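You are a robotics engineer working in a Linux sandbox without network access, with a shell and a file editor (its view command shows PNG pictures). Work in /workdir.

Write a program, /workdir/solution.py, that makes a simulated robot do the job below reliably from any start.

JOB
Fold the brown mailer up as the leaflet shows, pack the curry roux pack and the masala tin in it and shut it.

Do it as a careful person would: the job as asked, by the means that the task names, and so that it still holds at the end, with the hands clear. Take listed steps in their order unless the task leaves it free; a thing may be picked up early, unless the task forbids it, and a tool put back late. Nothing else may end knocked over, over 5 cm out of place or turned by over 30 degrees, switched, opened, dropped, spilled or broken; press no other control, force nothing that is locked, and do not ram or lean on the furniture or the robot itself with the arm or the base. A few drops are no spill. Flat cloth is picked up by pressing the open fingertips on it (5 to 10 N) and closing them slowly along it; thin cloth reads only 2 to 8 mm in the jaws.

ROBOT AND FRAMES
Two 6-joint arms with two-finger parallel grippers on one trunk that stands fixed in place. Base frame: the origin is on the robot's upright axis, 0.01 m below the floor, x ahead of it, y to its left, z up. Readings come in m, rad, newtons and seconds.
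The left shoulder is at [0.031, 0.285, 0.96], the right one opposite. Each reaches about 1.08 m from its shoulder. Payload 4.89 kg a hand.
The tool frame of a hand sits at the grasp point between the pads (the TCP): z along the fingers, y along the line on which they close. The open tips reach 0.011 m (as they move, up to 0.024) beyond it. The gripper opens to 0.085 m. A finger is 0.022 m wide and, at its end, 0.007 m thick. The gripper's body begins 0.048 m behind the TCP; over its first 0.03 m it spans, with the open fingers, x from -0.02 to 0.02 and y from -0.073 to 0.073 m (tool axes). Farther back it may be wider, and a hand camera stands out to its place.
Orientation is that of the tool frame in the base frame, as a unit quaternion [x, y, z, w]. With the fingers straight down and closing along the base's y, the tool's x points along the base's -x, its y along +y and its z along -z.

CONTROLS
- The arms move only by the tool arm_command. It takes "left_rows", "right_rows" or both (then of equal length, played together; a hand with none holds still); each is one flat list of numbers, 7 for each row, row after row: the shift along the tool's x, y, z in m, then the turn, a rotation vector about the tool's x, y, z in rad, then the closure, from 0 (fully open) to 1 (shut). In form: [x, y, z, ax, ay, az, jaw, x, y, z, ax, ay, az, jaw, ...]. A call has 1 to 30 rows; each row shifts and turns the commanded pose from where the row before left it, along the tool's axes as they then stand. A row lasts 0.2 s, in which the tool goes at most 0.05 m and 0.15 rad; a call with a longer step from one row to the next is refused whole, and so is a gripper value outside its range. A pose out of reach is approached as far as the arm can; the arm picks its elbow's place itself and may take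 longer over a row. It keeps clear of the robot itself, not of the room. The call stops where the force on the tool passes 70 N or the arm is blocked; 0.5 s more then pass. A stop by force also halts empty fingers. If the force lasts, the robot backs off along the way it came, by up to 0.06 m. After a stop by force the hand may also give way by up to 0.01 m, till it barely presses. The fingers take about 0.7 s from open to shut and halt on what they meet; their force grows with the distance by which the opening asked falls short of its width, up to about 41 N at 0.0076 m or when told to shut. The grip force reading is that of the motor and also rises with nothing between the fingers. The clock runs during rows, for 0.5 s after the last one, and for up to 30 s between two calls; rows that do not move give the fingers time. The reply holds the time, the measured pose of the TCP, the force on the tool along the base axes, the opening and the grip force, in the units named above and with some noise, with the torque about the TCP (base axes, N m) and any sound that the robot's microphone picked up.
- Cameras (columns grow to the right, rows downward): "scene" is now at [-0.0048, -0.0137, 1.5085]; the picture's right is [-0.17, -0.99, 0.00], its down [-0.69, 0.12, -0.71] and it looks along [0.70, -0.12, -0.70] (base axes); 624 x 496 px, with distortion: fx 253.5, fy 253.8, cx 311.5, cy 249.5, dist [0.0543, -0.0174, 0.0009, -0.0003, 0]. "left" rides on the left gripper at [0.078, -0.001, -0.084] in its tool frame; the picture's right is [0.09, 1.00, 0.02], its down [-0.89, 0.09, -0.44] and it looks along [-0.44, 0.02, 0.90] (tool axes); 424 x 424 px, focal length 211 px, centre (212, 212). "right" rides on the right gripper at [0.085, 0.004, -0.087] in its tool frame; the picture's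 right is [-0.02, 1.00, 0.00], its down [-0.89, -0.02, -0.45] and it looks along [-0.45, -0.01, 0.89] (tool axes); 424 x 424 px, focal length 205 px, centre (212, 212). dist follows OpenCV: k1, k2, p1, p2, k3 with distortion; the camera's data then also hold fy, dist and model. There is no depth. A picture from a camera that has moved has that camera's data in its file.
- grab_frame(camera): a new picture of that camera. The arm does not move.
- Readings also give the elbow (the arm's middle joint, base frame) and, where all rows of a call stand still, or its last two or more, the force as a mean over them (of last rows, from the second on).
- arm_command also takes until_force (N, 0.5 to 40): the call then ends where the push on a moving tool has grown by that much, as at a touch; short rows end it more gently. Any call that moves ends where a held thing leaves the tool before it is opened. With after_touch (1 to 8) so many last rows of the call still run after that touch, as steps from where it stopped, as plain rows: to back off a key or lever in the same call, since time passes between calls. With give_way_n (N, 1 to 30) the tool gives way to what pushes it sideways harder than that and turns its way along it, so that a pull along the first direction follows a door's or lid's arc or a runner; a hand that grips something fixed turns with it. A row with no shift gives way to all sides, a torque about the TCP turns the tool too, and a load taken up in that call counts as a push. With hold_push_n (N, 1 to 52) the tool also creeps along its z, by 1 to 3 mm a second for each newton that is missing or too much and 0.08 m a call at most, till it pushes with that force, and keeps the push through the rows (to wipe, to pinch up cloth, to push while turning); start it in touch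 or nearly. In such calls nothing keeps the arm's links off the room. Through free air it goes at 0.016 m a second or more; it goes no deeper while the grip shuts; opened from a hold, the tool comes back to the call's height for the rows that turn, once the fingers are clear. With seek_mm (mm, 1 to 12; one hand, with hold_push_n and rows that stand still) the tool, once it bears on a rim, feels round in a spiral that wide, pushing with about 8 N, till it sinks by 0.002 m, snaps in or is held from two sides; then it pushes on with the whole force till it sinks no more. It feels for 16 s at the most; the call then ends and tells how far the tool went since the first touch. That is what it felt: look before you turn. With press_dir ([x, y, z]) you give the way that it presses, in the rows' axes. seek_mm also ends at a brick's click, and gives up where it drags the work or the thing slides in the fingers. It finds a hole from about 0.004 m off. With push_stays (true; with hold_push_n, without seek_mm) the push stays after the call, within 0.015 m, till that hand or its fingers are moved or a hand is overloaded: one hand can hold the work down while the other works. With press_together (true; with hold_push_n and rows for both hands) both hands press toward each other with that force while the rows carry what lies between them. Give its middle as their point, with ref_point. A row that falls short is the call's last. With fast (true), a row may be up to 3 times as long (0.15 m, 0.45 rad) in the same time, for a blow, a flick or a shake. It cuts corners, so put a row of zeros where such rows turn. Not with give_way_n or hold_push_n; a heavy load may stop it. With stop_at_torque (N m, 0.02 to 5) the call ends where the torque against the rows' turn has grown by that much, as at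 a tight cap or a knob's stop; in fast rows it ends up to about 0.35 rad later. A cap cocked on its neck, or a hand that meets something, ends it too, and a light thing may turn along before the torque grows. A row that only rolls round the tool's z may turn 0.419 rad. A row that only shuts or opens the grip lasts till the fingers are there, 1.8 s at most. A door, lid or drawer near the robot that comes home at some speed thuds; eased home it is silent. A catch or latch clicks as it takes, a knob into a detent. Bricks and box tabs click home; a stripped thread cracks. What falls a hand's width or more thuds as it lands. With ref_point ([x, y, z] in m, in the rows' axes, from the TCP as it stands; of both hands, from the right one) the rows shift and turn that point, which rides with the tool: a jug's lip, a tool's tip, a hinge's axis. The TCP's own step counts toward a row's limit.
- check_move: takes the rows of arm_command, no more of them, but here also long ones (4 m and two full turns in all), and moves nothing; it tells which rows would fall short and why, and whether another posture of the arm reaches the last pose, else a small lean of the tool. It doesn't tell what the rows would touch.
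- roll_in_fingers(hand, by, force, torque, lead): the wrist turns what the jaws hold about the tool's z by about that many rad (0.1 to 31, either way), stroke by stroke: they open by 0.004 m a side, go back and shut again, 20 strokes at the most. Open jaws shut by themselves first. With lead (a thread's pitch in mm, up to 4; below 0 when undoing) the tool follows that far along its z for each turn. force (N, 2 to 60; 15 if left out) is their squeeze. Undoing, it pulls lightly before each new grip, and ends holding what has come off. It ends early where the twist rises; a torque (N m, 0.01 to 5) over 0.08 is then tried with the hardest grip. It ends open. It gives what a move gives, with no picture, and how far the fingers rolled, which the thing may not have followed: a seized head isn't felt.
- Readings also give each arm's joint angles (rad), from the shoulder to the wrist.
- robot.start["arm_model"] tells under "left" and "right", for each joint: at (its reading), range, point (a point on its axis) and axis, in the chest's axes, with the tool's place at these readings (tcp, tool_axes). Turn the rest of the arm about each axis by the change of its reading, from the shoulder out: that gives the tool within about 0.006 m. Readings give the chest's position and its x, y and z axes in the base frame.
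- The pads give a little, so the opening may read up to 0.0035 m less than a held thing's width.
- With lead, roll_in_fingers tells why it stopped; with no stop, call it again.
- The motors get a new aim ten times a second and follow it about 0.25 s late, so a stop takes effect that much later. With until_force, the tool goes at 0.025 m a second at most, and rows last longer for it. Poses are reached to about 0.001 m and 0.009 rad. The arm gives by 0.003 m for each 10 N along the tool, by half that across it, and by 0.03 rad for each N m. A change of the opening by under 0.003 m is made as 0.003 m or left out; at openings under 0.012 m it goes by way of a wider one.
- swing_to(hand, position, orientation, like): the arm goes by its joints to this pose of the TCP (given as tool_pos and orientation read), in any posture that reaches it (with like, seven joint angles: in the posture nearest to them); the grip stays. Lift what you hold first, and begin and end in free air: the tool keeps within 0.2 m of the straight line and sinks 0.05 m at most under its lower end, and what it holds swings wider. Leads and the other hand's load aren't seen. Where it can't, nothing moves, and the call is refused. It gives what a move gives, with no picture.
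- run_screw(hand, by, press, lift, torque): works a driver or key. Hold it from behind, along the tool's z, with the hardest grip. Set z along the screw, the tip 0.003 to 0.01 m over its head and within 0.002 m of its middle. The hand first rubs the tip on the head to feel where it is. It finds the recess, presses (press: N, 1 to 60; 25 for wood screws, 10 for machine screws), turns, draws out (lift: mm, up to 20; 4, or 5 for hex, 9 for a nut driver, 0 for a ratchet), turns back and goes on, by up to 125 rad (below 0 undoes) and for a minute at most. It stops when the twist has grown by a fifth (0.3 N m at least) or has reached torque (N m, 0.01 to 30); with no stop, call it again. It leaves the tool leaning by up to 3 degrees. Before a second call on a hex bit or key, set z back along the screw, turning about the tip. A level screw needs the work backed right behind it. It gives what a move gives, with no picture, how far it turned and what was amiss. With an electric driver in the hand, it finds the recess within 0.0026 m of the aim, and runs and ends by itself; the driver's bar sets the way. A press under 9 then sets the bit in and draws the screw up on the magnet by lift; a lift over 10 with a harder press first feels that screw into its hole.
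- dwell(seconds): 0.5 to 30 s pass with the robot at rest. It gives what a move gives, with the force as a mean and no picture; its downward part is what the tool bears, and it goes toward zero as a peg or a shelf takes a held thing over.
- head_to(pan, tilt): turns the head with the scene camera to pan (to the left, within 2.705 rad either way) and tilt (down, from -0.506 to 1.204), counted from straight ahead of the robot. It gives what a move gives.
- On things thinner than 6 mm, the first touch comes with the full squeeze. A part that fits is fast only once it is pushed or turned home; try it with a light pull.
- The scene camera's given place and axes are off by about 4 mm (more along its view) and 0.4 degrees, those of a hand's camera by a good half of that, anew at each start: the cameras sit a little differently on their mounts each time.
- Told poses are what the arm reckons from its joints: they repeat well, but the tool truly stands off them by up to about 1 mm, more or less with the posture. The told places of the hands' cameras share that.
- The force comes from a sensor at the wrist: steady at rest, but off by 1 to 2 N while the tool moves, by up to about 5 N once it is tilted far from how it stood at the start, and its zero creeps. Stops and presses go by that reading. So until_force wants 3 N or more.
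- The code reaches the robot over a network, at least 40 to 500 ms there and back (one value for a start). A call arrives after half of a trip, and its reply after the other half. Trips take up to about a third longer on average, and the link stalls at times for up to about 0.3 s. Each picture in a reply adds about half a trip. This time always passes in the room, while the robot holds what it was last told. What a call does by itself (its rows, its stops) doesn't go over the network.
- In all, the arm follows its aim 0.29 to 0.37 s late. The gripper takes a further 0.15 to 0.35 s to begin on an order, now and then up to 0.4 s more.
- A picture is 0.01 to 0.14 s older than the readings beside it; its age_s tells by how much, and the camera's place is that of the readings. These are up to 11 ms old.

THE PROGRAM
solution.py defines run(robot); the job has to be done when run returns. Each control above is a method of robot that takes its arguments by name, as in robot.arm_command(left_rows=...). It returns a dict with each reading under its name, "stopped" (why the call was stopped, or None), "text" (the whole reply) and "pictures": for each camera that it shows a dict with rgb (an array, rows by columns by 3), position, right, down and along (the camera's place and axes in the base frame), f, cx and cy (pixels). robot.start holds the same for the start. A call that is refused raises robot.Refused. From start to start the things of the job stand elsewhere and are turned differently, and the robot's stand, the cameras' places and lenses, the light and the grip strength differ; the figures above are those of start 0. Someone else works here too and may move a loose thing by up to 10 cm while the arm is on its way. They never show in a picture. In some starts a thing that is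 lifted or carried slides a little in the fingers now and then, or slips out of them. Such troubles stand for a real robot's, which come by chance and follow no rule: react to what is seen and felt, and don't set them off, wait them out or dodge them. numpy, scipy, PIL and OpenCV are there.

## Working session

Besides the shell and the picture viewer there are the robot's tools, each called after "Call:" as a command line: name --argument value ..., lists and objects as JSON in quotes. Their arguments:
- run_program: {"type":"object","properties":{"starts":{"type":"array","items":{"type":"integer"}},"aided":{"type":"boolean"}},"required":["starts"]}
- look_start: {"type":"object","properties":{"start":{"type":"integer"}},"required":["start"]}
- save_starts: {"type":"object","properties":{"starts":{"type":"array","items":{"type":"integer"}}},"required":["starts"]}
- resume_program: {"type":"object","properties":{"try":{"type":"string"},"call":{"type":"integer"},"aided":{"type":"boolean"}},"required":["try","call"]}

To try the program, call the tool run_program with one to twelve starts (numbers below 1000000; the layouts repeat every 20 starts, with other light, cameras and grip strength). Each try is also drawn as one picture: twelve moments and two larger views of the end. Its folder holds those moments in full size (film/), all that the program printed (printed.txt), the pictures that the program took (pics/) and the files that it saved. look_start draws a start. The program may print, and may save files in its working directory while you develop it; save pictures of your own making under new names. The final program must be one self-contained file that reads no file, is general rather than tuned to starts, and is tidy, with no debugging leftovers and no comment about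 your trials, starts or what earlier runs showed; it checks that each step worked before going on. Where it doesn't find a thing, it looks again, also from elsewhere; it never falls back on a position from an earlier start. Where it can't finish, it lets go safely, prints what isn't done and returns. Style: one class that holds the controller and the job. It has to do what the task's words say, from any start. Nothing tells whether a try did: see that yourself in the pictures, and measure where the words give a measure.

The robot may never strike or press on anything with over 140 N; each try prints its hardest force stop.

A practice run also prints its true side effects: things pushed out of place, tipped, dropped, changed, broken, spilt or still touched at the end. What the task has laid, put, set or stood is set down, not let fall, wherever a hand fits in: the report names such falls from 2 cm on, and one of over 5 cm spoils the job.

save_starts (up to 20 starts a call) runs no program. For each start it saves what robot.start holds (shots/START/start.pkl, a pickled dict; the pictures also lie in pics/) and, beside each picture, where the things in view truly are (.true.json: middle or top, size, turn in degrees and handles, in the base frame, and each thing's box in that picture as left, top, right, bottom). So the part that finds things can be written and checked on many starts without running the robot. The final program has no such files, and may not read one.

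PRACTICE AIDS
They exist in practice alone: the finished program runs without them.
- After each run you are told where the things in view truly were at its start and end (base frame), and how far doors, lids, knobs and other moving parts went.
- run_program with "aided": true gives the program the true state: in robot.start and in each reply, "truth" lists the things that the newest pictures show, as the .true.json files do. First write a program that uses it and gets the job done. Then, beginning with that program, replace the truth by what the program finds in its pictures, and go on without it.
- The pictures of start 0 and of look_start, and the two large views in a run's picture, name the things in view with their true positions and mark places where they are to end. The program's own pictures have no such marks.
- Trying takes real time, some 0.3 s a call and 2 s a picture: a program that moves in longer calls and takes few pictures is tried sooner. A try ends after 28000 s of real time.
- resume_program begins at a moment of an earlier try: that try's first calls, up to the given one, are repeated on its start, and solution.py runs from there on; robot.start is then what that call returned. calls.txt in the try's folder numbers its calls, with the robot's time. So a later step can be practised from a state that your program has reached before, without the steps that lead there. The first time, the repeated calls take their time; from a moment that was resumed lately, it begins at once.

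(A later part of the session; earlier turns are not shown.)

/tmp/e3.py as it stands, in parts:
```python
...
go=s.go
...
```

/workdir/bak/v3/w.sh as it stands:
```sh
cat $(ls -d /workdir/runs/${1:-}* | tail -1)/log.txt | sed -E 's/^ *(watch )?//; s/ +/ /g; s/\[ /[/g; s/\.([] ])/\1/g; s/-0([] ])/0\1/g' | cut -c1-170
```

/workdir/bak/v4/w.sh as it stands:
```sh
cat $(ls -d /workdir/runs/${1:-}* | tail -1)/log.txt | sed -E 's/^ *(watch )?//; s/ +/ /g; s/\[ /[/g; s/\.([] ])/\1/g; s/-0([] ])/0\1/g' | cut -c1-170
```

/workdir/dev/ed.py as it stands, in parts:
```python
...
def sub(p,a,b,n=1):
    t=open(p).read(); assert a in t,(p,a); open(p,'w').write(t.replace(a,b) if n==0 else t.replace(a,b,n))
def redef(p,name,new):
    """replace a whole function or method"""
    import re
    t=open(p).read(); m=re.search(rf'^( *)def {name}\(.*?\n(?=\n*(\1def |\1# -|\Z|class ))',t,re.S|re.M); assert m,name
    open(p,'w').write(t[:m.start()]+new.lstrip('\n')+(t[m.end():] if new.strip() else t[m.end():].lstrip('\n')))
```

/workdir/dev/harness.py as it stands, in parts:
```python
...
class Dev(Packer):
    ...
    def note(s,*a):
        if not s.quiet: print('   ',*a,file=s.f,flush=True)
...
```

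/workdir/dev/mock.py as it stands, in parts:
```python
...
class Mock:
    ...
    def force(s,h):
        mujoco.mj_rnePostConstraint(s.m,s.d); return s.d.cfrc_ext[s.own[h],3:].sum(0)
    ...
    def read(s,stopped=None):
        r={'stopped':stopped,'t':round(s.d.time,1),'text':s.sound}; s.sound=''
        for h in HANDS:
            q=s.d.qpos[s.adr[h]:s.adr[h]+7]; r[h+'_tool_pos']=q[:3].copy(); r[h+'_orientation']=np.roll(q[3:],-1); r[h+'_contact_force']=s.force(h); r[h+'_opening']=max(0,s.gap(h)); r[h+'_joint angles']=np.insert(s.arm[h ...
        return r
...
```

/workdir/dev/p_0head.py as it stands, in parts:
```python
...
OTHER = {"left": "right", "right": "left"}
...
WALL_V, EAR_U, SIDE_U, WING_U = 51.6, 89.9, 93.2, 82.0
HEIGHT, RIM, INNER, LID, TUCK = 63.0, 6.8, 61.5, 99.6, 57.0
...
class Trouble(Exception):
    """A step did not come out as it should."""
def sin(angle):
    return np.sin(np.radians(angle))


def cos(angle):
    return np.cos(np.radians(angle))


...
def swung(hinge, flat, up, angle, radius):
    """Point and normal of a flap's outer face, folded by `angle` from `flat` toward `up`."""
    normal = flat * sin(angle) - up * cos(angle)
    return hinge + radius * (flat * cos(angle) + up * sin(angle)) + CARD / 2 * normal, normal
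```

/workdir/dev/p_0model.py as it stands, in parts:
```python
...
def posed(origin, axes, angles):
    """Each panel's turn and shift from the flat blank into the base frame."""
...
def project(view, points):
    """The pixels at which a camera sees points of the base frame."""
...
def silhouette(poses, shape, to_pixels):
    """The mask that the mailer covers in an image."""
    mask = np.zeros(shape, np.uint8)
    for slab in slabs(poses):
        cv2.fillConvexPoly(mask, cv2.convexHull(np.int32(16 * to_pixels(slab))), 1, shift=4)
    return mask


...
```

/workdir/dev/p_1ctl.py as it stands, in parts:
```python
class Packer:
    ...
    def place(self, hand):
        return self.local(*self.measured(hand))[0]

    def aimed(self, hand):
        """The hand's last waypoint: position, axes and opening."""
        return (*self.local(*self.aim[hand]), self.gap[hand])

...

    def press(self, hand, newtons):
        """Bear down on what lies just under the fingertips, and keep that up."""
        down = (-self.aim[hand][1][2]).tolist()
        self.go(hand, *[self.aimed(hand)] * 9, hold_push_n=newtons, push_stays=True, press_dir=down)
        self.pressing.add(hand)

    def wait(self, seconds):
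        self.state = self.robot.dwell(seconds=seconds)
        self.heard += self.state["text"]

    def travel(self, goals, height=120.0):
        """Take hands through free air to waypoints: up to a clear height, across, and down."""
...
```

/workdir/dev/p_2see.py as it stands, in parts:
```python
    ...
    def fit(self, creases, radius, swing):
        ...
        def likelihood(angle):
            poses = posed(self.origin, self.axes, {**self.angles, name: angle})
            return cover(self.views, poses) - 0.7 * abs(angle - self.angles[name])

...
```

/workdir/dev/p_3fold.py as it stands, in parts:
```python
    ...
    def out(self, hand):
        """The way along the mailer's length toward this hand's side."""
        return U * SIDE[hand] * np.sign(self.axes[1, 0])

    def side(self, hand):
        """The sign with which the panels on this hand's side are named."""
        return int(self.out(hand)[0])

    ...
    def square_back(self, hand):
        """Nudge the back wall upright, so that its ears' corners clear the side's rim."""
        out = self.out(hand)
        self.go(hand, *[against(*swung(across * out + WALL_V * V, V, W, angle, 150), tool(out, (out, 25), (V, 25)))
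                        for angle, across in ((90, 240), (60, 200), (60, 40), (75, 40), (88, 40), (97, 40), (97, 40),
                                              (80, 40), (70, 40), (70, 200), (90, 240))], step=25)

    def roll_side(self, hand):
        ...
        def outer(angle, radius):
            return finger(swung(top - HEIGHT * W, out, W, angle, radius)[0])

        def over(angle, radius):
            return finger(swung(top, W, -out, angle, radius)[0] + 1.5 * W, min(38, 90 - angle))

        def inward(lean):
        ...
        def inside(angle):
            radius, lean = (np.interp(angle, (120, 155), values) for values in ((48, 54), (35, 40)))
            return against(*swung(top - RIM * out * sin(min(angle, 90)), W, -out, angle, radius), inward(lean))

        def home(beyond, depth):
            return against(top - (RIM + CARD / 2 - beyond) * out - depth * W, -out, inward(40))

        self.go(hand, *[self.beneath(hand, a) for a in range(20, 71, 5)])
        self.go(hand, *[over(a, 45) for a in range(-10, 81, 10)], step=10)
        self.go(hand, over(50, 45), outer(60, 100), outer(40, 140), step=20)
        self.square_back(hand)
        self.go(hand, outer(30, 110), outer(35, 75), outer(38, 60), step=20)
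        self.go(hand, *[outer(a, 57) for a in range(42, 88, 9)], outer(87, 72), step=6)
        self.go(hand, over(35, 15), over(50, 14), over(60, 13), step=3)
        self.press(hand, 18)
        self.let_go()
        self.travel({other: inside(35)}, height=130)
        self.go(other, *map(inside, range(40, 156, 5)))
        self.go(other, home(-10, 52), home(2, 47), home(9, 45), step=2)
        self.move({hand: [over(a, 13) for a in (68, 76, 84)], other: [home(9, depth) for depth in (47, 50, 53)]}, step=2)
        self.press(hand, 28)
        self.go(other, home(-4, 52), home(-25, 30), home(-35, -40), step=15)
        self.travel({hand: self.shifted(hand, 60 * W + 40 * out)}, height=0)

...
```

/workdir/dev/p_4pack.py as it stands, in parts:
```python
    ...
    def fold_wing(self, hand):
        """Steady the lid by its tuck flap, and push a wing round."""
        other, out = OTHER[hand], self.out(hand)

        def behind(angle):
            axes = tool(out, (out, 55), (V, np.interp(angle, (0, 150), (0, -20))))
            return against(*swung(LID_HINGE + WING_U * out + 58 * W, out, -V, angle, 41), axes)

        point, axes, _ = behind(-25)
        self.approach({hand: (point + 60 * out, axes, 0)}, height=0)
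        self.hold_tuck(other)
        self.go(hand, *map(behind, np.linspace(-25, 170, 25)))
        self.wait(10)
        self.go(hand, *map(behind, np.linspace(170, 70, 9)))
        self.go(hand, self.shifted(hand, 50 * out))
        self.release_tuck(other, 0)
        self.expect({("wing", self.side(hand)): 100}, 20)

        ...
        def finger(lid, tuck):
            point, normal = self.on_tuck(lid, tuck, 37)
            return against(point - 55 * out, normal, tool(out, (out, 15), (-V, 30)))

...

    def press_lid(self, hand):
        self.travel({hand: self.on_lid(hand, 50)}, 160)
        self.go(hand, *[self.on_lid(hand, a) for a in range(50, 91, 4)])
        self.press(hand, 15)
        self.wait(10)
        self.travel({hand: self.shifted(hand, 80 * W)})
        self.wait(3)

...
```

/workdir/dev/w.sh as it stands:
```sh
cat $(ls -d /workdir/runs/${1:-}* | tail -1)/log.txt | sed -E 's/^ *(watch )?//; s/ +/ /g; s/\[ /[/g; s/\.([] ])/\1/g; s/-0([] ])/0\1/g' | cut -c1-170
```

```bash
cd /workdir; cat dev/ed.py dev/build.py dev/res.sh dev/m.sh dev/harness.py; cat /tmp/e3.py; ls
```

```text
H,M,C,S,F,P=[f'/workdir/dev/p_{n}.py' for n in('0head','0model','1ctl','2see','3fold','4pack')]
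def sub(p,a,b,n=1):
    t=open(p).read(); assert a in t,(p,a); open(p,'w').write(t.replace(a,b) if n==0 else t.replace(a,b,n))
def redef(p,name,new):
    """replace a whole function or method"""
    import re
    t=open(p).read(); m=re.search(rf'^( *)def {name}\(.*?\n(?=\n*(\1def |\1# -|\Z|class ))',t,re.S|re.M); assert m,name
    open(p,'w').write(t[:m.start()]+new.lstrip('\n')+(t[m.end():] if new.strip() else t[m.end():].lstrip('\n')))
"""build.py final | build.py Class 'code using s'"""
import sys,glob
def parts(): return ''.join(open(f).read() for f in sorted(glob.glob('/workdir/dev/p_*.py')))
if __name__=='__main__':
    src=parts()
    if sys.argv[1]!='final':
        src+=open('/workdir/dev/harness.py').read()+f'\ndef run(robot):\n    s={sys.argv[1]}(robot)\n'+''.join('    '+l+'\n' for l in sys.argv[2].split('\n'))
    compile(src,'solution.py','exec'); open('/workdir/solution.py','w').write(src)
#!/bin/bash
# res.sh run chk 'code' : build a resume program with the beliefs of that check
python3 /workdir/dev/build.py Seen "$(python3 /workdir/dev/st.py $1 $2)
$3"
#!/bin/bash
# m.sh state save 'code' : mock rehearsal, output capped
cd /workdir; timeout 500 python3 dev/sim.py "$1" "$2" "$3" 2>&1 | sh dev/f.sh | grep -v -e '^ *$' -e WARNING | sed -E 's/\| \[.*//; s/left lid wing/lw/g; s/right lid wing/rw/g; s/ +/ /g' | tr -d "'" | head -${4:-50}

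float32=np.float32
np.set_printoptions(precision=1, suppress=True, linewidth=200)
SHORT={'front wall':'F','back wall':'B','left front ear':'lfe','right front ear':'rfe','left back ear':'lbe','right back ear':'rbe','left outer wall':'LO','left wall top':'LT','left inner wall':'LI','right outer wall':'RO','right wall top':'RT','right inner wall':'RI','lid':'lid','left lid wing':'lw','right lid wing':'rw','tuck flap':'tuck'}
class Dev(Packer):
    quiet=False
    def __init__(s,robot):
        s.mock=type(robot).__name__=='Mock'; s.f=None if s.mock else open('log.txt','w'); s.n=0; s.seen={}
        if 'left_tool_pos' not in robot.start: robot.start.update(robot.dwell(seconds=.5))
        super().__init__(robot); s.az=20; s.el=30
    def note(s,*a):
        if not s.quiet: print('   ',*a,file=s.f,flush=True)
    def move(s,paths,**k):
        ok=super().move(paths,**k)
        extra=[l[:110] for l in s.state['text'].split('\n') if l and not l.startswith(('t:','left_','right_','chest','head','left joints','right joints','stops so far')) and 'as much as was asked' not in l]
        if extra: s.note('t',s.state['t'],'TEXT',extra)
        return ok
    def truth(s,cams=('left','right')):
        T={}; s.last_pics={}
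        for c in cams:
            got=s.robot.grab_frame(camera=c); s.last_pics.update(got['pictures'])
            for t in got.get('truth',[]): T[t['name'].replace('brown mailer ','')]=t
        return T
    def check(s,tag,cams=('left','right'),snap=True):
        T=s.T=s.truth(cams); m=T.get('brown mailer'); s.Tt=s.state['t']
        if s.quiet: s.robot.report(); return
        if not s.mock:
            import pickle; s.n+=1; tag=f'{s.n} {tag}'
            pickle.dump(dict(tag=tag,pics=s.last_pics,truth=T,state={k:v for k,v in s.state.items() if k not in('pictures','truth')},origin=s.origin,axes=s.axes),open(f'chk_{s.n:03d}.pkl','wb'))
        ch=' '.join(f"{v}={T[k]['now']:.0f}" for k,v in SHORT.items() if k in T and abs(T[k]['now']-s.seen.get(k,0))>.9)
        s.seen.update({k:T[k]['now'] for k in SHORT if k in T and abs(T[k]['now']-s.seen.get(k,0))>.9})
        print(f"[{s.state['t']}] {tag}:",ch,'|',*([(np.array(m['centre'])*1000-s.origin)@s.axes,'yaw',round(wrap(m['yaw']-heading(s.axes[:,0]))),'tilt',m['tilt']] if m else []),'Fl',s.force('left'),'Fr',s.force('right'),'gaps %.1f %.1f'%(s.opening('left'),s.opening('right')),file=s.f,flush=True)
        if s.mock:
            print('       ',s.robot.report())
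            if snap: s.robot.snap(tag,s.az,s.el)
    def true_locate(s,*a,**k):
        T=s.T if getattr(s,'Tt',None)==s.state['t'] else s.truth()
        if 'brown mailer' not in T: T.update(s.truth(('scene',)))
        P={'brown mailer':(0,0),'front wall':(0,-51.6),'back wall':(0,51.6),'left outer wall':(-93.2,0),'right outer wall':(93.2,0)}
        for n,sg in(('left',-1),('right',1)):
            if n+' outer wall' in T: P[n+' wall top']=((93.2+63*cos(T[n+' outer wall']['now']))*sg,0)
        P={k:v for k,v in P.items() if k in T}
        if len(P)<3:
            s.note('LITTLE TRUTH')
            if 'brown mailer' in T:
                m=T['brown mailer']; s.origin=vec(m['centre'][0]*1000,m['centre'][1]*1000,s.origin[2] or m['foot_top_z'][0]*1000); s.axes=turn(W,m['yaw'])
            return
        a=np.array([complex(*P[k]) for k in P]); b=np.array([complex(*T[k].get('pivot',T[k]['centre'])[:2])*1000 for k in P])
        z=np.sum((b-b.mean())*np.conj(a-a.mean())); z/=abs(z); c=b.mean()-z*a.mean()
        s.origin=np.array([c.real,c.imag,s.origin[2] or T['brown mailer']['foot_top_z'][0]*1000]); s.axes=turn(W,np.degrees(np.angle(z)))
    def item(s,name,hand):
        p,R=s.local(*s.measured(hand)); t=s.T.get(name)
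        s.note('tips',p+R[:,2]*reach(s.opening(hand)),*([name,(1000*np.array(t['centre'])-s.origin)@s.axes,wrap(t['yaw']-heading(s.axes[:,0]),180),t.get('tilt')] if t else []))
    def true_find(s,hand,name):
        t=s.truth((hand,)).get(name) or s.truth(('scene',))[name]
        return Thing(1000*(t['centre']+t['size'][2]/2*W),turn(W,t['yaw'])@U,1000*t['size'][0],1000*t['size'][1])
class Aided(Dev):
    def grab(s,*c): return []
    def search(s,*a): return 0,0,0
    def sight(s,name,*c): return [s.true_find(c[0],name)]
    def packed(s,name): return np.linalg.norm(s.true_find('left',name).top-s.origin)<80
    def locate(s,*cr,outlook=ABOVE):
        s.check('pre'); s.look(outlook); s.check('look',snap=False); s.true_locate(); s.angles.update({KEY[k]:s.T[k]['now'] for k in KEY})
    def setup(s):
        s.locate(); s.note('frame',s.origin,heading(s.axes[:,0]))
        E={753:((572,670),(622,-520)),781:((620,550),(640,-630)),859:((700,590),(680,-600)),882:((700,530),(605,-650))}
        a,b=[vec(*p,0) for p in E[min(E,key=lambda k:abs(k-s.origin[0]))]]; n=unit(np.cross(a-b,W)); s.edge=(a+(b-a)*a[1]/(a-b)[1],n)
        s.spot=s.edge[0]+90*n+0*V
    def resume(s,z=735.,**gaps):
        s.origin=z*W; s.locate(); s.flat=False; s.edge=(s.origin-125*U,U); s.spot=s.edge[0]+90*U; s.note('frame',s.origin,heading(s.axes[:,0]))
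        for h in HANDS: s.gap[h]=gaps.get(h,0. if s.opening(h)<10 else s.gap[h])

KEY={'front wall':'front','back wall':'back','lid':'lid','tuck flap':'tuck'}
for n_,g_ in(('left',-1),('right',1)): KEY.update({f'{n_} {a}':(b,g_) for a,b in(('front ear',)*2,('back ear',)*2,('outer wall','outer'),('wall top','rim'),('inner wall','inner'),('lid wing','wing'))})
class Spy:
    def __init__(s,robot): s.r=robot; s.pics={}; s.T={}
    def __getattr__(s,k): return getattr(s.r,k)
    def grab_frame(s,camera):
        got=s.r.grab_frame(camera=camera); s.pics[camera]=got['pictures'][camera]
        s.T.update({t['name'].replace('brown mailer ',''):t for t in got.get('truth',[]) if t['name']!='lid'}); return got
    def arm_command(s,**k): s.pics={}; s.T={}; return s.r.arm_command(**k)
class Seen(Dev):
    """vision does the work; truth (if any) is only compared, or mends gross errors when mend is set"""
    mend=False; watch=None; cams=("scene",); title=""; first=0; last=99
    def __init__(s,robot): super().__init__(Spy(robot)); s.worst=0
    def dump(s,tag):
        import pickle; s.n+=1
        pickle.dump(dict(tag=tag,pics=s.robot.pics,truth=s.robot.T,state={k:v for k,v in s.state.items() if k not in('pictures','truth')},**{k:getattr(s,k) for k in('origin','axes','angles','mounts','palettes','edge','spot')}),open(f'chk_{s.n:03d}.pkl','wb'))
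        return f"[{s.state['t']}] {s.n} {tag}"
    def move(s,paths,**k):
        ok=super().move(paths,**k); s.worst=max([s.worst]+[np.linalg.norm(s.force(h)) for h in HANDS if h not in s.pressing and 'hold_push_n' not in k])
        if s.watch and s.watch[0] in s.title:
            import sys; fr=sys._getframe(1)
            while fr.f_code.co_name in('go','move','travel','press','approach'): fr=fr.f_back
            for c in s.cams: s.robot.grab_frame(camera=c)
            T=s.robot.T; ch=[k for k in T if k in SHORT and (SHORT[k] in s.watch[1:] or len(s.watch)==1) and abs(T[k]['now']-s.seen.get(k,0))>(6 if len(s.watch)>1 else 2.5)]
            more=[]
            if len(s.watch)==1:
                s.dump('w'); more=[f'#{s.n}']+[f'{h[0]}{s.force(h).round()}g{s.opening(h):.0f}' for h in paths]
                for n in('brown mailer',)+(PACK,TIN)*('pack' in s.title):
                    if n in T:
                        now=np.r_[(1000*np.array(T[n]['centre'])-s.origin)@s.axes,wrap(T[n]['yaw']-heading(s.axes[:,0]),180),T[n].get('tilt',0)].round()
                        if abs(now-s.seen.get(n,0)).max()>1: more.append(f'{n[:3]}{now}'); s.seen[n]=now
            if ch or more: s.note('watch',s.state['t'],fr.f_code.co_name,fr.f_lineno-fr.f_code.co_firstlineno,*[f"{SHORT[k]}:{T[k]['now']:.0f}" for k in ch],*more); s.seen.update({k:T[k]['now'] for k in ch})
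        return ok
    def refine(s,*a,**k): s.inl=super().refine(*a,**k); return s.inl
    def search(s,views,radius,turns):
        r=super().search(views,radius,turns)
        if len(views)==1 and r[2]>100: s.note(s.dump('gain'),round(r[2]))
        return r
    def locate(s,*cr,**k):
        o,a=s.origin,s.axes
        try: super().locate(*cr,**k)
        finally:
            T=s.robot.T; out=[s.dump('loc'),s.inl,'d',((s.origin-o)@a)[:2].round(),round(heading(a.T@s.axes@U))]
            if 'brown mailer' in T:
                o,a=s.origin,s.axes; s.T=T; s.Tt=s.state['t']; s.true_locate(); e=(o-s.origin)@s.axes; e[2]=o[2]-1000*T['brown mailer']['foot_top_z'][0]; y=heading(s.axes.T@a@U)
                out+=['err',e,round(y,1)]
                if s.mend and (np.linalg.norm(e[:2])>4 or abs(y)>2): out.append('MENDED')
                else: s.origin,s.axes=o,a
            for k,n in KEY.items():
                now=T[k]['now'] if k in T else np.nan
                if n in cr or abs(now-s.seen.get(k,0))>6: out.append(f'{SHORT[k]}={s.angles[n]:.0f}'+(f'/{now:.0f}' if k in T else '')); s.seen[k]=now
                if s.mend and abs(now-s.angles[n])>5: s.angles[n]=now
            s.note(*out)
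    def packed(s,name):
        r=super().packed(name); t=s.robot.T.get(name)
        if r: s.note('packed',name[:5],*([((1000*np.array(t['centre'])-s.origin)@s.axes).round(),t.get('tilt')] if t else []))
        return r
    def sight(s,name,*cams,floor=0):
        r=super().sight(name,*cams); t=s.robot.T.get(name)
        s.note(s.dump(name[:5]),''.join(v[0] for v in cams),len(r),*([(r[0].top-(1000*np.array(t['centre']) if t else 0))[:2].round(),round(r[0].length),round(r[0].width)] if r else []),*(['at',((1000*np.array(t['centre'])-s.origin)@s.axes if floor else 1000*np.array(t['centre'])).round(),t.get('tilt')] if t else [])); return r
    def steps(s):
        def told(title,f,*a):
            s.note('==',title,s.state['t'],'maxF',round(s.worst)); s.worst=0; s.title=title
            try: f(*a)
            except Exception as e: s.note('TROUBLE',s.state['t'],repr(e)); raise
        return [(x[0],told,*x) for x in super().steps()[s.first:s.last]]
    def restore(s,**k):
        for n,v in k.items(): setattr(s,n,v)
        for h in HANDS: s.gap[h]=0. if s.opening(h)<10 else s.gap[h]
r.near=('left lid wing','right lid wing','lid')
go=s.go
def g2(h,*p,**k):
    go(h,*p,**k); s.check(str(sys._getframe(1).f_lineno),snap=False)
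s.lift_side('right'); r.report(); s.go=g2; s.roll_side('right')
bak
dev
pics
runs
shots
solution.py
start0
states
```

```bash
cd /workdir && cat > /tmp/e.py <<'EOF'
exec(open('dev/ed.py').read())
sub(F,'''        def over(angle, radius):
            return finger(swung(top, W, -out, angle, radius)[0] + 1.5 * W, min(38, 90 - angle))
''','''        def over(angle, radius, wall=90):
            hinge = top + HEIGHT * (out * cos(wall) + W * (sin(wall) - 1))
            return finger(swung(hinge, W, -out, angle + wall - 90, radius)[0] + 1.5 * W, min(38, 90 - angle))
''')
sub(F,'''        self.go(hand, outer(30, 110), outer(35, 75), outer(38, 60), step=20)
        self.go(hand, *[outer(a, 57) for a in range(42, 88, 9)], outer(87, 72), step=6)
''','''        self.go(hand, outer(30, 110), outer(30, 85), step=20)
        self.go(hand, *[over(35, 14, wall) for wall in range(25, 89, 9)], step=6)
''')
EOF
python3 /tmp/e.py; sh dev/m.sh w1 - "$(cat /tmp/e3.py)" 70; sh dev/w.sh 040 | head -60
```

```text
[97.8] 872: F=90 B=88 lfe=99 rfe=99 lbe=93 rbe=93 LO=67 LT=7 LI=6 
 l+face|Fwall:41 l-face|Fwall:41 r+pad|linner:3 r-pad|linner:1 {arms: 294}
[101.1] 873: LO=90 LT=71 LI=12 
 l+face|Fwall:41 l-face|Fwall:41 louter|lBear:2 louter|lFear:3 r+pad|linner:4 r-pad|linner:1 {arms: 168, lid: (24, right +coupler)}
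[103.7] 874: LO=48 LT=35 LI=5 
 l+face|Fwall:41 l-face|Fwall:41 r-pad|linner:5 {lid: (24, right +coupler), arms: 185, lw: (0, right +coupler)}
[111.6] 843: 
 l+face|Fwall:41 l-face|Fwall:41 lBear|base-11:0 rBear|base11:0 {arms: 244, lid: (0, right +face), lw: (22, right -link)}
[113.6] 876: 
 l+face|Fwall:40 l-face|Fwall:41 {arms: 340}
[117.1] 877: LO=83 LT=49 LI=7 
 l+face|Fwall:40 l-face|Fwall:41 r+pad|linner:2 r-pad|linner:4 {arms: 261, lw: (24, right +coupler)}
[118.3] 878: LO=90 LI=6 
 l+face|Fwall:41 l-face|Fwall:41 r-pad|linner:6 r-pad|lwall top:10 {lw: (0, right +coupler), arms: 240}
[120.3] 410: LT=60 LI=4 
 l+face|Fwall:41 l-face|Fwall:41 louter|lBear:1 louter|lFear:1 r-pad|linner:9 r-pad|lwall top:10 {lw: (0, right +coupler), arms: 240}
[121.4] 794: 
 l+face|Fwall:40 l-face|Fwall:40 louter|lFear:1 r-pad|linner:9 r-pad|lwall top:10 {lw: (21, right +coupler), arms: 239}
[129.9] 882: lfe=91 lbe=90 LT=99 LI=53 
 l+pad|linner:6 l-pad|linner:3 louter|lBear:2 louter|lFear:2 lwall top|lBear:12 lwall top|lFear:14 r-pad|linner:9 r-pad|lwall top:16 {lw: (0, right +coupler), arms: 172}
[133.7] 883: lfe=90 LT=75 LI=106 
 l+pad|linner:16 l-pad|linner:2 linner tab|base:17 linner tab|lBear:1 linner tab|lFear:1 louter|lBear:6 louter|lFear:3 r-pad|lwall top:21 {lw: (0, right +coupler), arms: 165, lidgap: 20}
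 t 135.3 TEXT [click]
[137.4] 410: LT=90 LI=91 
 l+pad|linner:16 linner tab|lBear:1 linner tab|lFear:1 linner tab|table:12 louter|lBear:7 louter|lFear:6 r-pad|lwall top:29 {lw: (0, right +coupler), arms: 127, lidgap: 15, left CLICK: 1, lid: (24, right +coupler)}
[139.4] 886: lfe=91 lbe=91 
 louter|lBear:4 louter|lFear:4 r-pad|lwall top:29 {lid: (24, right +coupler), arms: 137, lidgap: 20, lw: (0, right +coupler)}
== the first side 709.1 maxF 0
713.9 hold_front 4 rfe:101 F:90 rbe:78 lfe:99 lbe:78 #1 l[-1 -1 0]g55 r[0 0 1]g0 bro[0 0 2 -1 0]
715.4 hold_front 4 #2 l[0 -1 0]g55 r[0 1 0]g0
718.1 hold_front 4 #3 l[-1 -1 0]g55 r[0 1 0]g0
722.0 hold_front 5 B:73 #4 l[0 0 6]g3
724.0 drag 6 #5 l[-1 -3 6]g3 bro[0 -2 2 11 0]
727.2 lift_side 6 #6 r[0 0 0]g0 bro[0 -2 2 1 0]
729.9 lift_side 7 #7 l[0 -1 -1]g3 bro[-1 4 22 1 22]
732.1 lift_side 8 #8 r[-1 1 0]g0
735.0 lift_side 9 LI:6 LO:12 LT:7 #9 r[-1 1 0]g0 l[-1 1 9]g3 bro[-1 -1 2 1 0]
738.5 roll_side 24 LO:67 lbe:82 #10 r[-1 1 0]g0
742.7 roll_side 25 LI:16 LT:64 LO:91 lbe:96 #11 r[-1 3 2]g0
746.3 roll_side 26 LI:5 LT:31 LO:48 #12 r[0 1 0]g0
755.8 square_back 3 B:92 #13 r[0 1 1]g0
759.0 roll_side 28 #14 r[0 1 0]g0
763.1 roll_side 29 LT:-26 LI:-2 LO:81 F:93 RO:4 #15 r[-5 0 -4]g0 bro[1 -2 11 -1 5]
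765.9 roll_side 30 LT:-3 LI:3 LO:91 B:84 lbe:99 #16 r[-15 4 2]g0 bro[2 -3 9 0 4]
769.0 roll_side 31 RO:1 #17 r[-13 1 7]g0
771.7 let_go 2 LT:0 LO:59 lbe:97 F:90 #18 l[0 -1 0]g40
776.2 roll_side 33 #19 l[0 0 1]g0
782.3 roll_side 34 LT:2 LO:65 B:91 #20 l[1 1 1]g0
787.1 roll_side 35 LO:90 #21 l[22 0 -4]g0
791.6 roll_side 36 #22 r[-31 -3 -12]g0 l[29 5 15]g0
794.6 roll_side 37 #23 r[-33 2 16]g0
TROUBLE 797.6 Trouble('a move was stopped: stopped in row 9 (left hand): the force on the tool passed its limit at 79 N (the readings are from after the stop) (hand on th
```

```bash
cd /workdir && cat dev/tm.py; cat > /tmp/e.py <<'EOF'
exec(open('dev/ed.py').read())
sub(F,'''        self.go(hand, *[over(35, 14, wall) for wall in range(25, 89, 9)], step=6)
''','''        if self.angles["inner", self.side(hand)]:
            self.go(hand, *[outer(wall, 57) for wall in range(33, 88, 9)], outer(87, 72), step=6)
        else:
            self.go(hand, *[over(35, 14, wall) for wall in range(25, 89, 9)], step=6)
''')
sub(F,'''        self.travel({other: inside(35)}, height=130)
''','''        self.travel({other: inside(35)}, height=130)
        self.angles.update({(name, self.side(hand)): 55 for name in ("outer", "rim", "inner")})
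''')
redef(C,'press','''
    def press(self, hand, newtons):
        """Bear down on what lies just under the fingertips, and keep that up."""
        start, down = self.place(hand), (-self.aim[hand][1][2]).tolist()
        self.go(hand, *[self.aimed(hand)] * 9, hold_push_n=newtons, push_stays=True, press_dir=down)
        self.pressing.add(hand)
        if (start - self.place(hand))[2] > 14:
            raise Trouble("the fingers found nothing to bear on")
''')
t=open('dev/harness.py').read()
if 'def press' not in t:
    t=t.replace("    def refine(s,*a,**k): s.inl","""    def press(s,hand,n):
        z=s.place(hand)[2]
        try: super().press(hand,n)
        finally:
            d=z-s.place(hand)[2]
            if d>8: s.note('SINK',n,round(d),s.force(hand).round())
    def refine(s,*a,**k): s.inl""")
    open('dev/harness.py','w').write(t)
EOF
python3 /tmp/e.py
```

```text
"""tm.py run.. : margins of the crease checks: cover(best accepted angle)-cover(best rejected angle), folded | before folding"""
exec(open('/workdir/dev/vis.py').read())
import collections
from multiprocessing import Pool
EXP={'front':(88,20),'back':(88,20),'front ear':(95,35),'back ear':(95,35),'outer':(90,12),'wing':(100,20),'tuck':(56,20),'lid':(51,15)}
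base=lambda k:k if isinstance(k,str) else k[0]
def variants(s):
    yield s.views
    yield [v._replace(tints={'card':cv2.erode(v.tints['card'],np.ones((3,3)))}) for v in s.views]
    yield [v._replace(tints={'card':np.minimum(cv2.erode(v.tints['card'],np.ones((3,3))),.5)}) for v in s.views]
def margin(s,k):
    e,sl=EXP[base(k)]; A=np.arange(-31,131,6); out=[]
    for vs in variants(s):
        C=np.array([cover(vs,posed(s.origin,s.axes,{**s.angles,k:a}))-.7*abs(a-e) for a in A]); out.append(round(C[A>=e-sl].max()-C[A<e-sl].max()))
    return out
def one(d):
    R=[]; prev=None
    for n in range(2,len(glob.glob(f'/workdir/runs/{d}/chk_*'))+1):
        if chk('/workdir/runs/'+d,n)['tag']!='loc': continue
        s,c=load(d,n); A={**(prev or {}),**{KEY[k]:c['truth'][k]['now'] for k in KEY if k in c['truth']}}
        for k in A:
            if prev and base(k) in EXP and A[k]>EXP[base(k)][0]-EXP[base(k)][1] and prev.get(k,0)<20:
                R.append((base(k),1,margin(s,k))); R.append((base(k),0,margin(load(d,last)[0],k)))
        prev=A; last=n
    return R
cv2.setNumThreads(1)
D=collections.defaultdict(list)
for R in Pool().map(one,[x.split('/')[-1] for a in sys.argv[1:] for x in sorted(glob.glob('/workdir/runs/'+a))]):
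    for k,f,m in R: D[k,f].append(m)
for k in EXP: print(k,'folded min',np.min(D[k,1],0),'median',np.median(D[k,1],0),'| flat max',np.max(D[k,0],0),'median',np.median(D[k,0],0))
```

```bash
cd /workdir && cat > /tmp/e.py <<'EOF'
exec(open('dev/ed.py').read())
sub(F,'''        self.angles.update({(name, self.side(hand)): 55 for name in ("outer", "rim", "inner")})
''','''        self.angles["inner", side] = 55
''')
sub(F,'''        self.square_back(hand)
''','''        self.angles.update({("outer", side): 50, ("rim", side): 35})
        self.square_back(hand)
''')
sub(F,'''        if self.angles["inner", self.side(hand)]:
''','''        if self.angles["inner", side]:
''')
sub(F,'''        other, out = OTHER[hand], self.out(hand)
        top = SIDE_U''','''        other, out, side = OTHER[hand], self.out(hand), self.side(hand)
        top = SIDE_U''')
redef(M,'cover','''
def cover(view, poses):
    """How well the mailer in these poses covers the card, less its blurred fringe, and nothing else."""
    mask = silhouette(poses, view.rgb.shape[:2], lambda points: project(view, points))
    return cv2.erode(view.tints["card"], np.ones((3, 3)))[mask > 0].sum()
''')
sub(S,'return cover(self.views, poses) - 0.7','return sum(cover(view, poses) for view in self.views) - 0.7')
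sub('dev/tm.py','cover(vs,posed(s.origin,s.axes,{**s.angles,k:a}))','sum(cover(v,posed(s.origin,s.axes,{**s.angles,k:a})) for v in vs)')
t=open('dev/tm.py').read().split('\n'); open('dev/tm.py','w').write('\n'.join(l for l in t if 'cv2.erode' not in l))
EOF
python3 /tmp/e.py; python3 dev/build.py final; timeout 550 python3 dev/tm.py '037*' '039*'; sh dev/res.sh 039_start105 27 's.first=7; s.last=9; s.watch=("side",); s.run()'
```

```text
front folded min [888] median [6495.] | flat max [-7296] median [-8593.]
back folded min [6136] median [23255.5] | flat max [-30056] median [-31710.]
front ear folded min [95] median [116.5] | flat max [15] median [-153.5]
back ear folded min [22] median [28.5] | flat max [26] median [8.5]
outer folded min [319] median [525.] | flat max [-4586] median [-5779.]
wing folded min [389] median [476.5] | flat max [-445] median [-800.]
tuck folded min [139] median [364.5] | flat max [-2972] median [-3674.]
lid folded min [3187] median [3644.5] | flat max [-7399] median [-9337.]/workdir/runs/039_start105 ['274 709.1 s arm_command', '275 709.3 s grab_frame']
```

Call:
resume_program --try "039_start105" --call 274 --aided true

```text
start 105: the program ran to its end; ended at 903 s after 124 calls; force stops 0; side effects: none; picture: runs/041_start105/film.png
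truly, at the start (base frame, m): brown mailer middle [0.882, -0.16, 0.737], turned 99.0 degrees; curry roux pack middle [0.955, 0.205, 0.745], turned -45.0 degrees; brown mailer inside top [0.878, -0.16, 0.739], turned 99.0 degrees; masala tin middle [0.912, -0.431, 0.745], turned -174.0 degrees; brown mailer left lid wing middle [0.736, -0.29, 0.737], turned to 0.0 degrees (shut 90.0, open 0.0); brown mailer tuck flap middle [0.642, -0.198, 0.737], turned to -0.0 degrees (shut 90.0, open 0.0); brown mailer lid middle [0.719, -0.186, 0.737], turned to -0.0 degrees (shut 90.0, open 0.0); brown mailer left back ear middle [0.819, -0.284, 0.737], turned to 0.0 degrees (shut 90.0, open 0.0); brown mailer back wall middle [0.799, -0.173, 0.737], turned to -0.0 degrees (shut 90.0, open 0.0); brown mailer right lid wing middle [0.703, -0.082, 0.737], turned to 0.0 degrees (shut 90.0, open 0.0)
truly, at the end (base frame, m): brown mailer middle [0.748, -0.001, 0.737], turned 75.0 degrees; curry roux pack middle [0.956, 0.287, 0.745], turned -46.0 degrees; brown mailer inside top [0.744, 0.0, 0.739], turned 75.0 degrees; masala tin middle [0.912, -0.431, 0.745], turned -174.0 degrees; brown mailer tuck flap middle [0.704, 0.01, 0.928], turned to 1.0 degrees (shut 90.0, open 0.0); brown mailer right lid wing middle [0.728, 0.113, 0.85], turned to 0.0 degrees (shut 90.0, open 0.0); brown mailer left lid wing middle [0.675, -0.091, 0.85], turned to 1.0 degrees (shut 90.0, open 0.0); brown mailer lid middle [0.701, 0.011, 0.85], turned to 1.1 degrees (shut 90.0, open 0.0); brown mailer left wall top middle [0.725, -0.089, 0.8], turned to 93.1 degrees (shut 90.0, open 0.0); brown mailer right wall top middle [0.771, 0.086, 0.8], turned to 93.3 degrees (shut 90.0, open 0.0); brown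 mailer left outer wall middle [0.725, -0.092, 0.769], turned to 89.6 degrees (shut 90.0, open 0.0); brown mailer right outer wall middle [0.772, 0.089, 0.769], turned to 89.6 degrees (shut 90.0, open 0.0); brown mailer right inner wall middle [0.77, 0.082, 0.769], turned to 86.0 degrees (shut 90.0, open 0.0); brown mailer back wall middle [0.699, 0.012, 0.769], turned to 90.8 degrees (shut 90.0, open 0.0); brown mailer front wall middle [0.798, -0.014, 0.769], turned to 90.2 degrees (shut 90.0, open 0.0)
truly, parts that move: brown mailer left lid wing turns from 90 (shut) to 0 (open) degrees: 0 at the start, 0 to 1 on the way, 1 at the end; brown mailer tuck flap turns from 90 (shut) to 0 (open) degrees: -0 at the start, -0 to 1.1 on the way, 1 at the end; brown mailer lid turns from 90 (shut) to 0 (open) degrees: -0 at the start, -0.4 to 1.3 on the way, 1.1 at the end; brown mailer left back ear turns from 90 (shut) to 0 (open) degrees: 0 at the start, 0 to 96.7 on the way, 90 at the end; brown mailer back wall turns from 90 (shut) to 0 (open) degrees: -0 at the start, -0 to 92.4 on the way, 90.8 at the end; brown mailer right lid wing turns from 90 (shut) to 0 (open) degrees: 0 at the start, 0 to 0.2 on the way, 0 at the end; brown mailer right back ear turns from 90 (shut) to 0 (open) degrees: 77.8 at the start, 77.8 to 90.3 on the way, 90 at the end; brown mailer right front ear turns from 90 (shut) to 0 (open) degrees: 101.1 at the start, 89.8 to 101.1 on the way, 90 at the end
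```

```bash
cd /workdir && sh dev/w.sh 041 | grep -v -e hold_front -e lift_side | head -50
```

```text
== the first side 709.1 maxF 0
723.2 drag 6 #5 l[-2 -3 6]g3 bro[0 -2 2 11 0]
736.6 roll_side 25 LO:68 lbe:82 #10 r[-1 1 0]g0
740.6 roll_side 26 LI:15 LT:64 LO:91 lbe:96 #11 r[-1 1 2]g0
744.0 roll_side 27 LI:4 LT:31 LO:48 #12 r[0 1 0]g0
753.2 square_back 3 B:92 #13 r[0 1 0]g0
756.1 roll_side 30 #14 r[0 1 0]g0
760.3 roll_side 34 LT:14 LI:1 LO:91 B:83 #15 r[-3 1 -1]g0 bro[1 -3 3 0 0]
762.4 roll_side 35 LT:39 LI:4 lfe:107 #16 r[-5 3 4]g0
765.2 roll_side 36 LT:62 lfe:101 #17 r[-1 6 19]g0
767.6 let_go 2 #18 l[0 -1 0]g40
771.8 roll_side 38 #19 l[0 0 1]g0
777.7 roll_side 40 LT:89 LI:64 lfe:97 #20 l[1 0 2]g0
782.3 roll_side 41 LI:106 LT:74 lfe:90 lbe:90 #21 l[16 2 -2]g0 bro[-2 -3 2 1 0]
t 784.7 TEXT ['heard: click']
784.7 roll_side 42 LI:90 LT:90 B:87 #22 r[-8 3 15]g0 l[15 3 8]g0
787.5 roll_side 43 LI:86 LT:94 #23 r[-9 6 29]g0
790.4 roll_side 44 #24 l[-1 1 0]g0
792.2 roll_side 45 #25 r[1 1 -1]g0 bro[0 -2 2 1 0]
794.6 roll_side 45 #26 r[1 1 0]g0
801.7 look 7 #27 l[-1 0 0]g0 r[0 1 0]g0
802.9 look 7 #28 l[-1 -1 0]g0 r[0 1 0]g0
[802.9] 29 loc 546 d [-1 -1] 1 err [-0.3 1.1 -1 ] 0.1 LO=89/90
== the second side 802.9 maxF 17
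820.0 drag 6 #34 r[1 -2 4]g3 bro[0 -1 3 -27 0]
833.3 roll_side 25 RO:66 rbe:87 #39 l[1 0 0]g0
837.4 roll_side 26 RI:10 RT:70 RO:90 rbe:90 #40 l[1 0 3]g0
840.8 roll_side 27 RI:2 RT:34 RO:48 #41 l[-1 0 0]g0
850.0 square_back 3 B:91 #42 l[1 0 0]g0
852.8 roll_side 30 #43 l[-1 0 1]g0
857.0 roll_side 34 RO:88 #44 l[0 0 1]g0
859.0 roll_side 35 RT:54 #45 l[2 0 4]g0
861.9 roll_side 36 RT:64 #46 l[0 4 18]g0
865.2 let_go 2 #47 r[0 1 0]g40
869.4 roll_side 38 #48 r[0 1 1]g0
870.7 roll_side 38 #49 r[0 1 1]g0
876.5 roll_side 40 RT:98 RI:54 rfe:95 #50 r[-1 0 2]g0
881.1 roll_side 41 RI:104 RT:76 rfe:90 #51 r[-14 0 -1]g0 bro[4 -2 2 0 0]
t 883.3 TEXT ['heard: click']
883.3 roll_side 42 RI:88 RT:92 #52 l[9 2 18]g0 r[-12 2 8]g0
886.1 roll_side 43 #53 l[9 4 28]g0
889.0 roll_side 44 #54 r[0 1 0]g0
890.8 roll_side 45 #55 l[0 -1 0]g0 bro[1 -1 2 -1 0]
893.2 roll_side 45 #56 l[-1 -1 0]g0
901.1 look 7 #57 l[0 -1 0]g0 r[0 1 0]g0
902.4 look 7 #58 l[0 -1 0]g0
[902.4] 59 loc 356 d [0 -1] -1 err [-0.6 -0.1 -1 ] 0.1 RO=90/90
```

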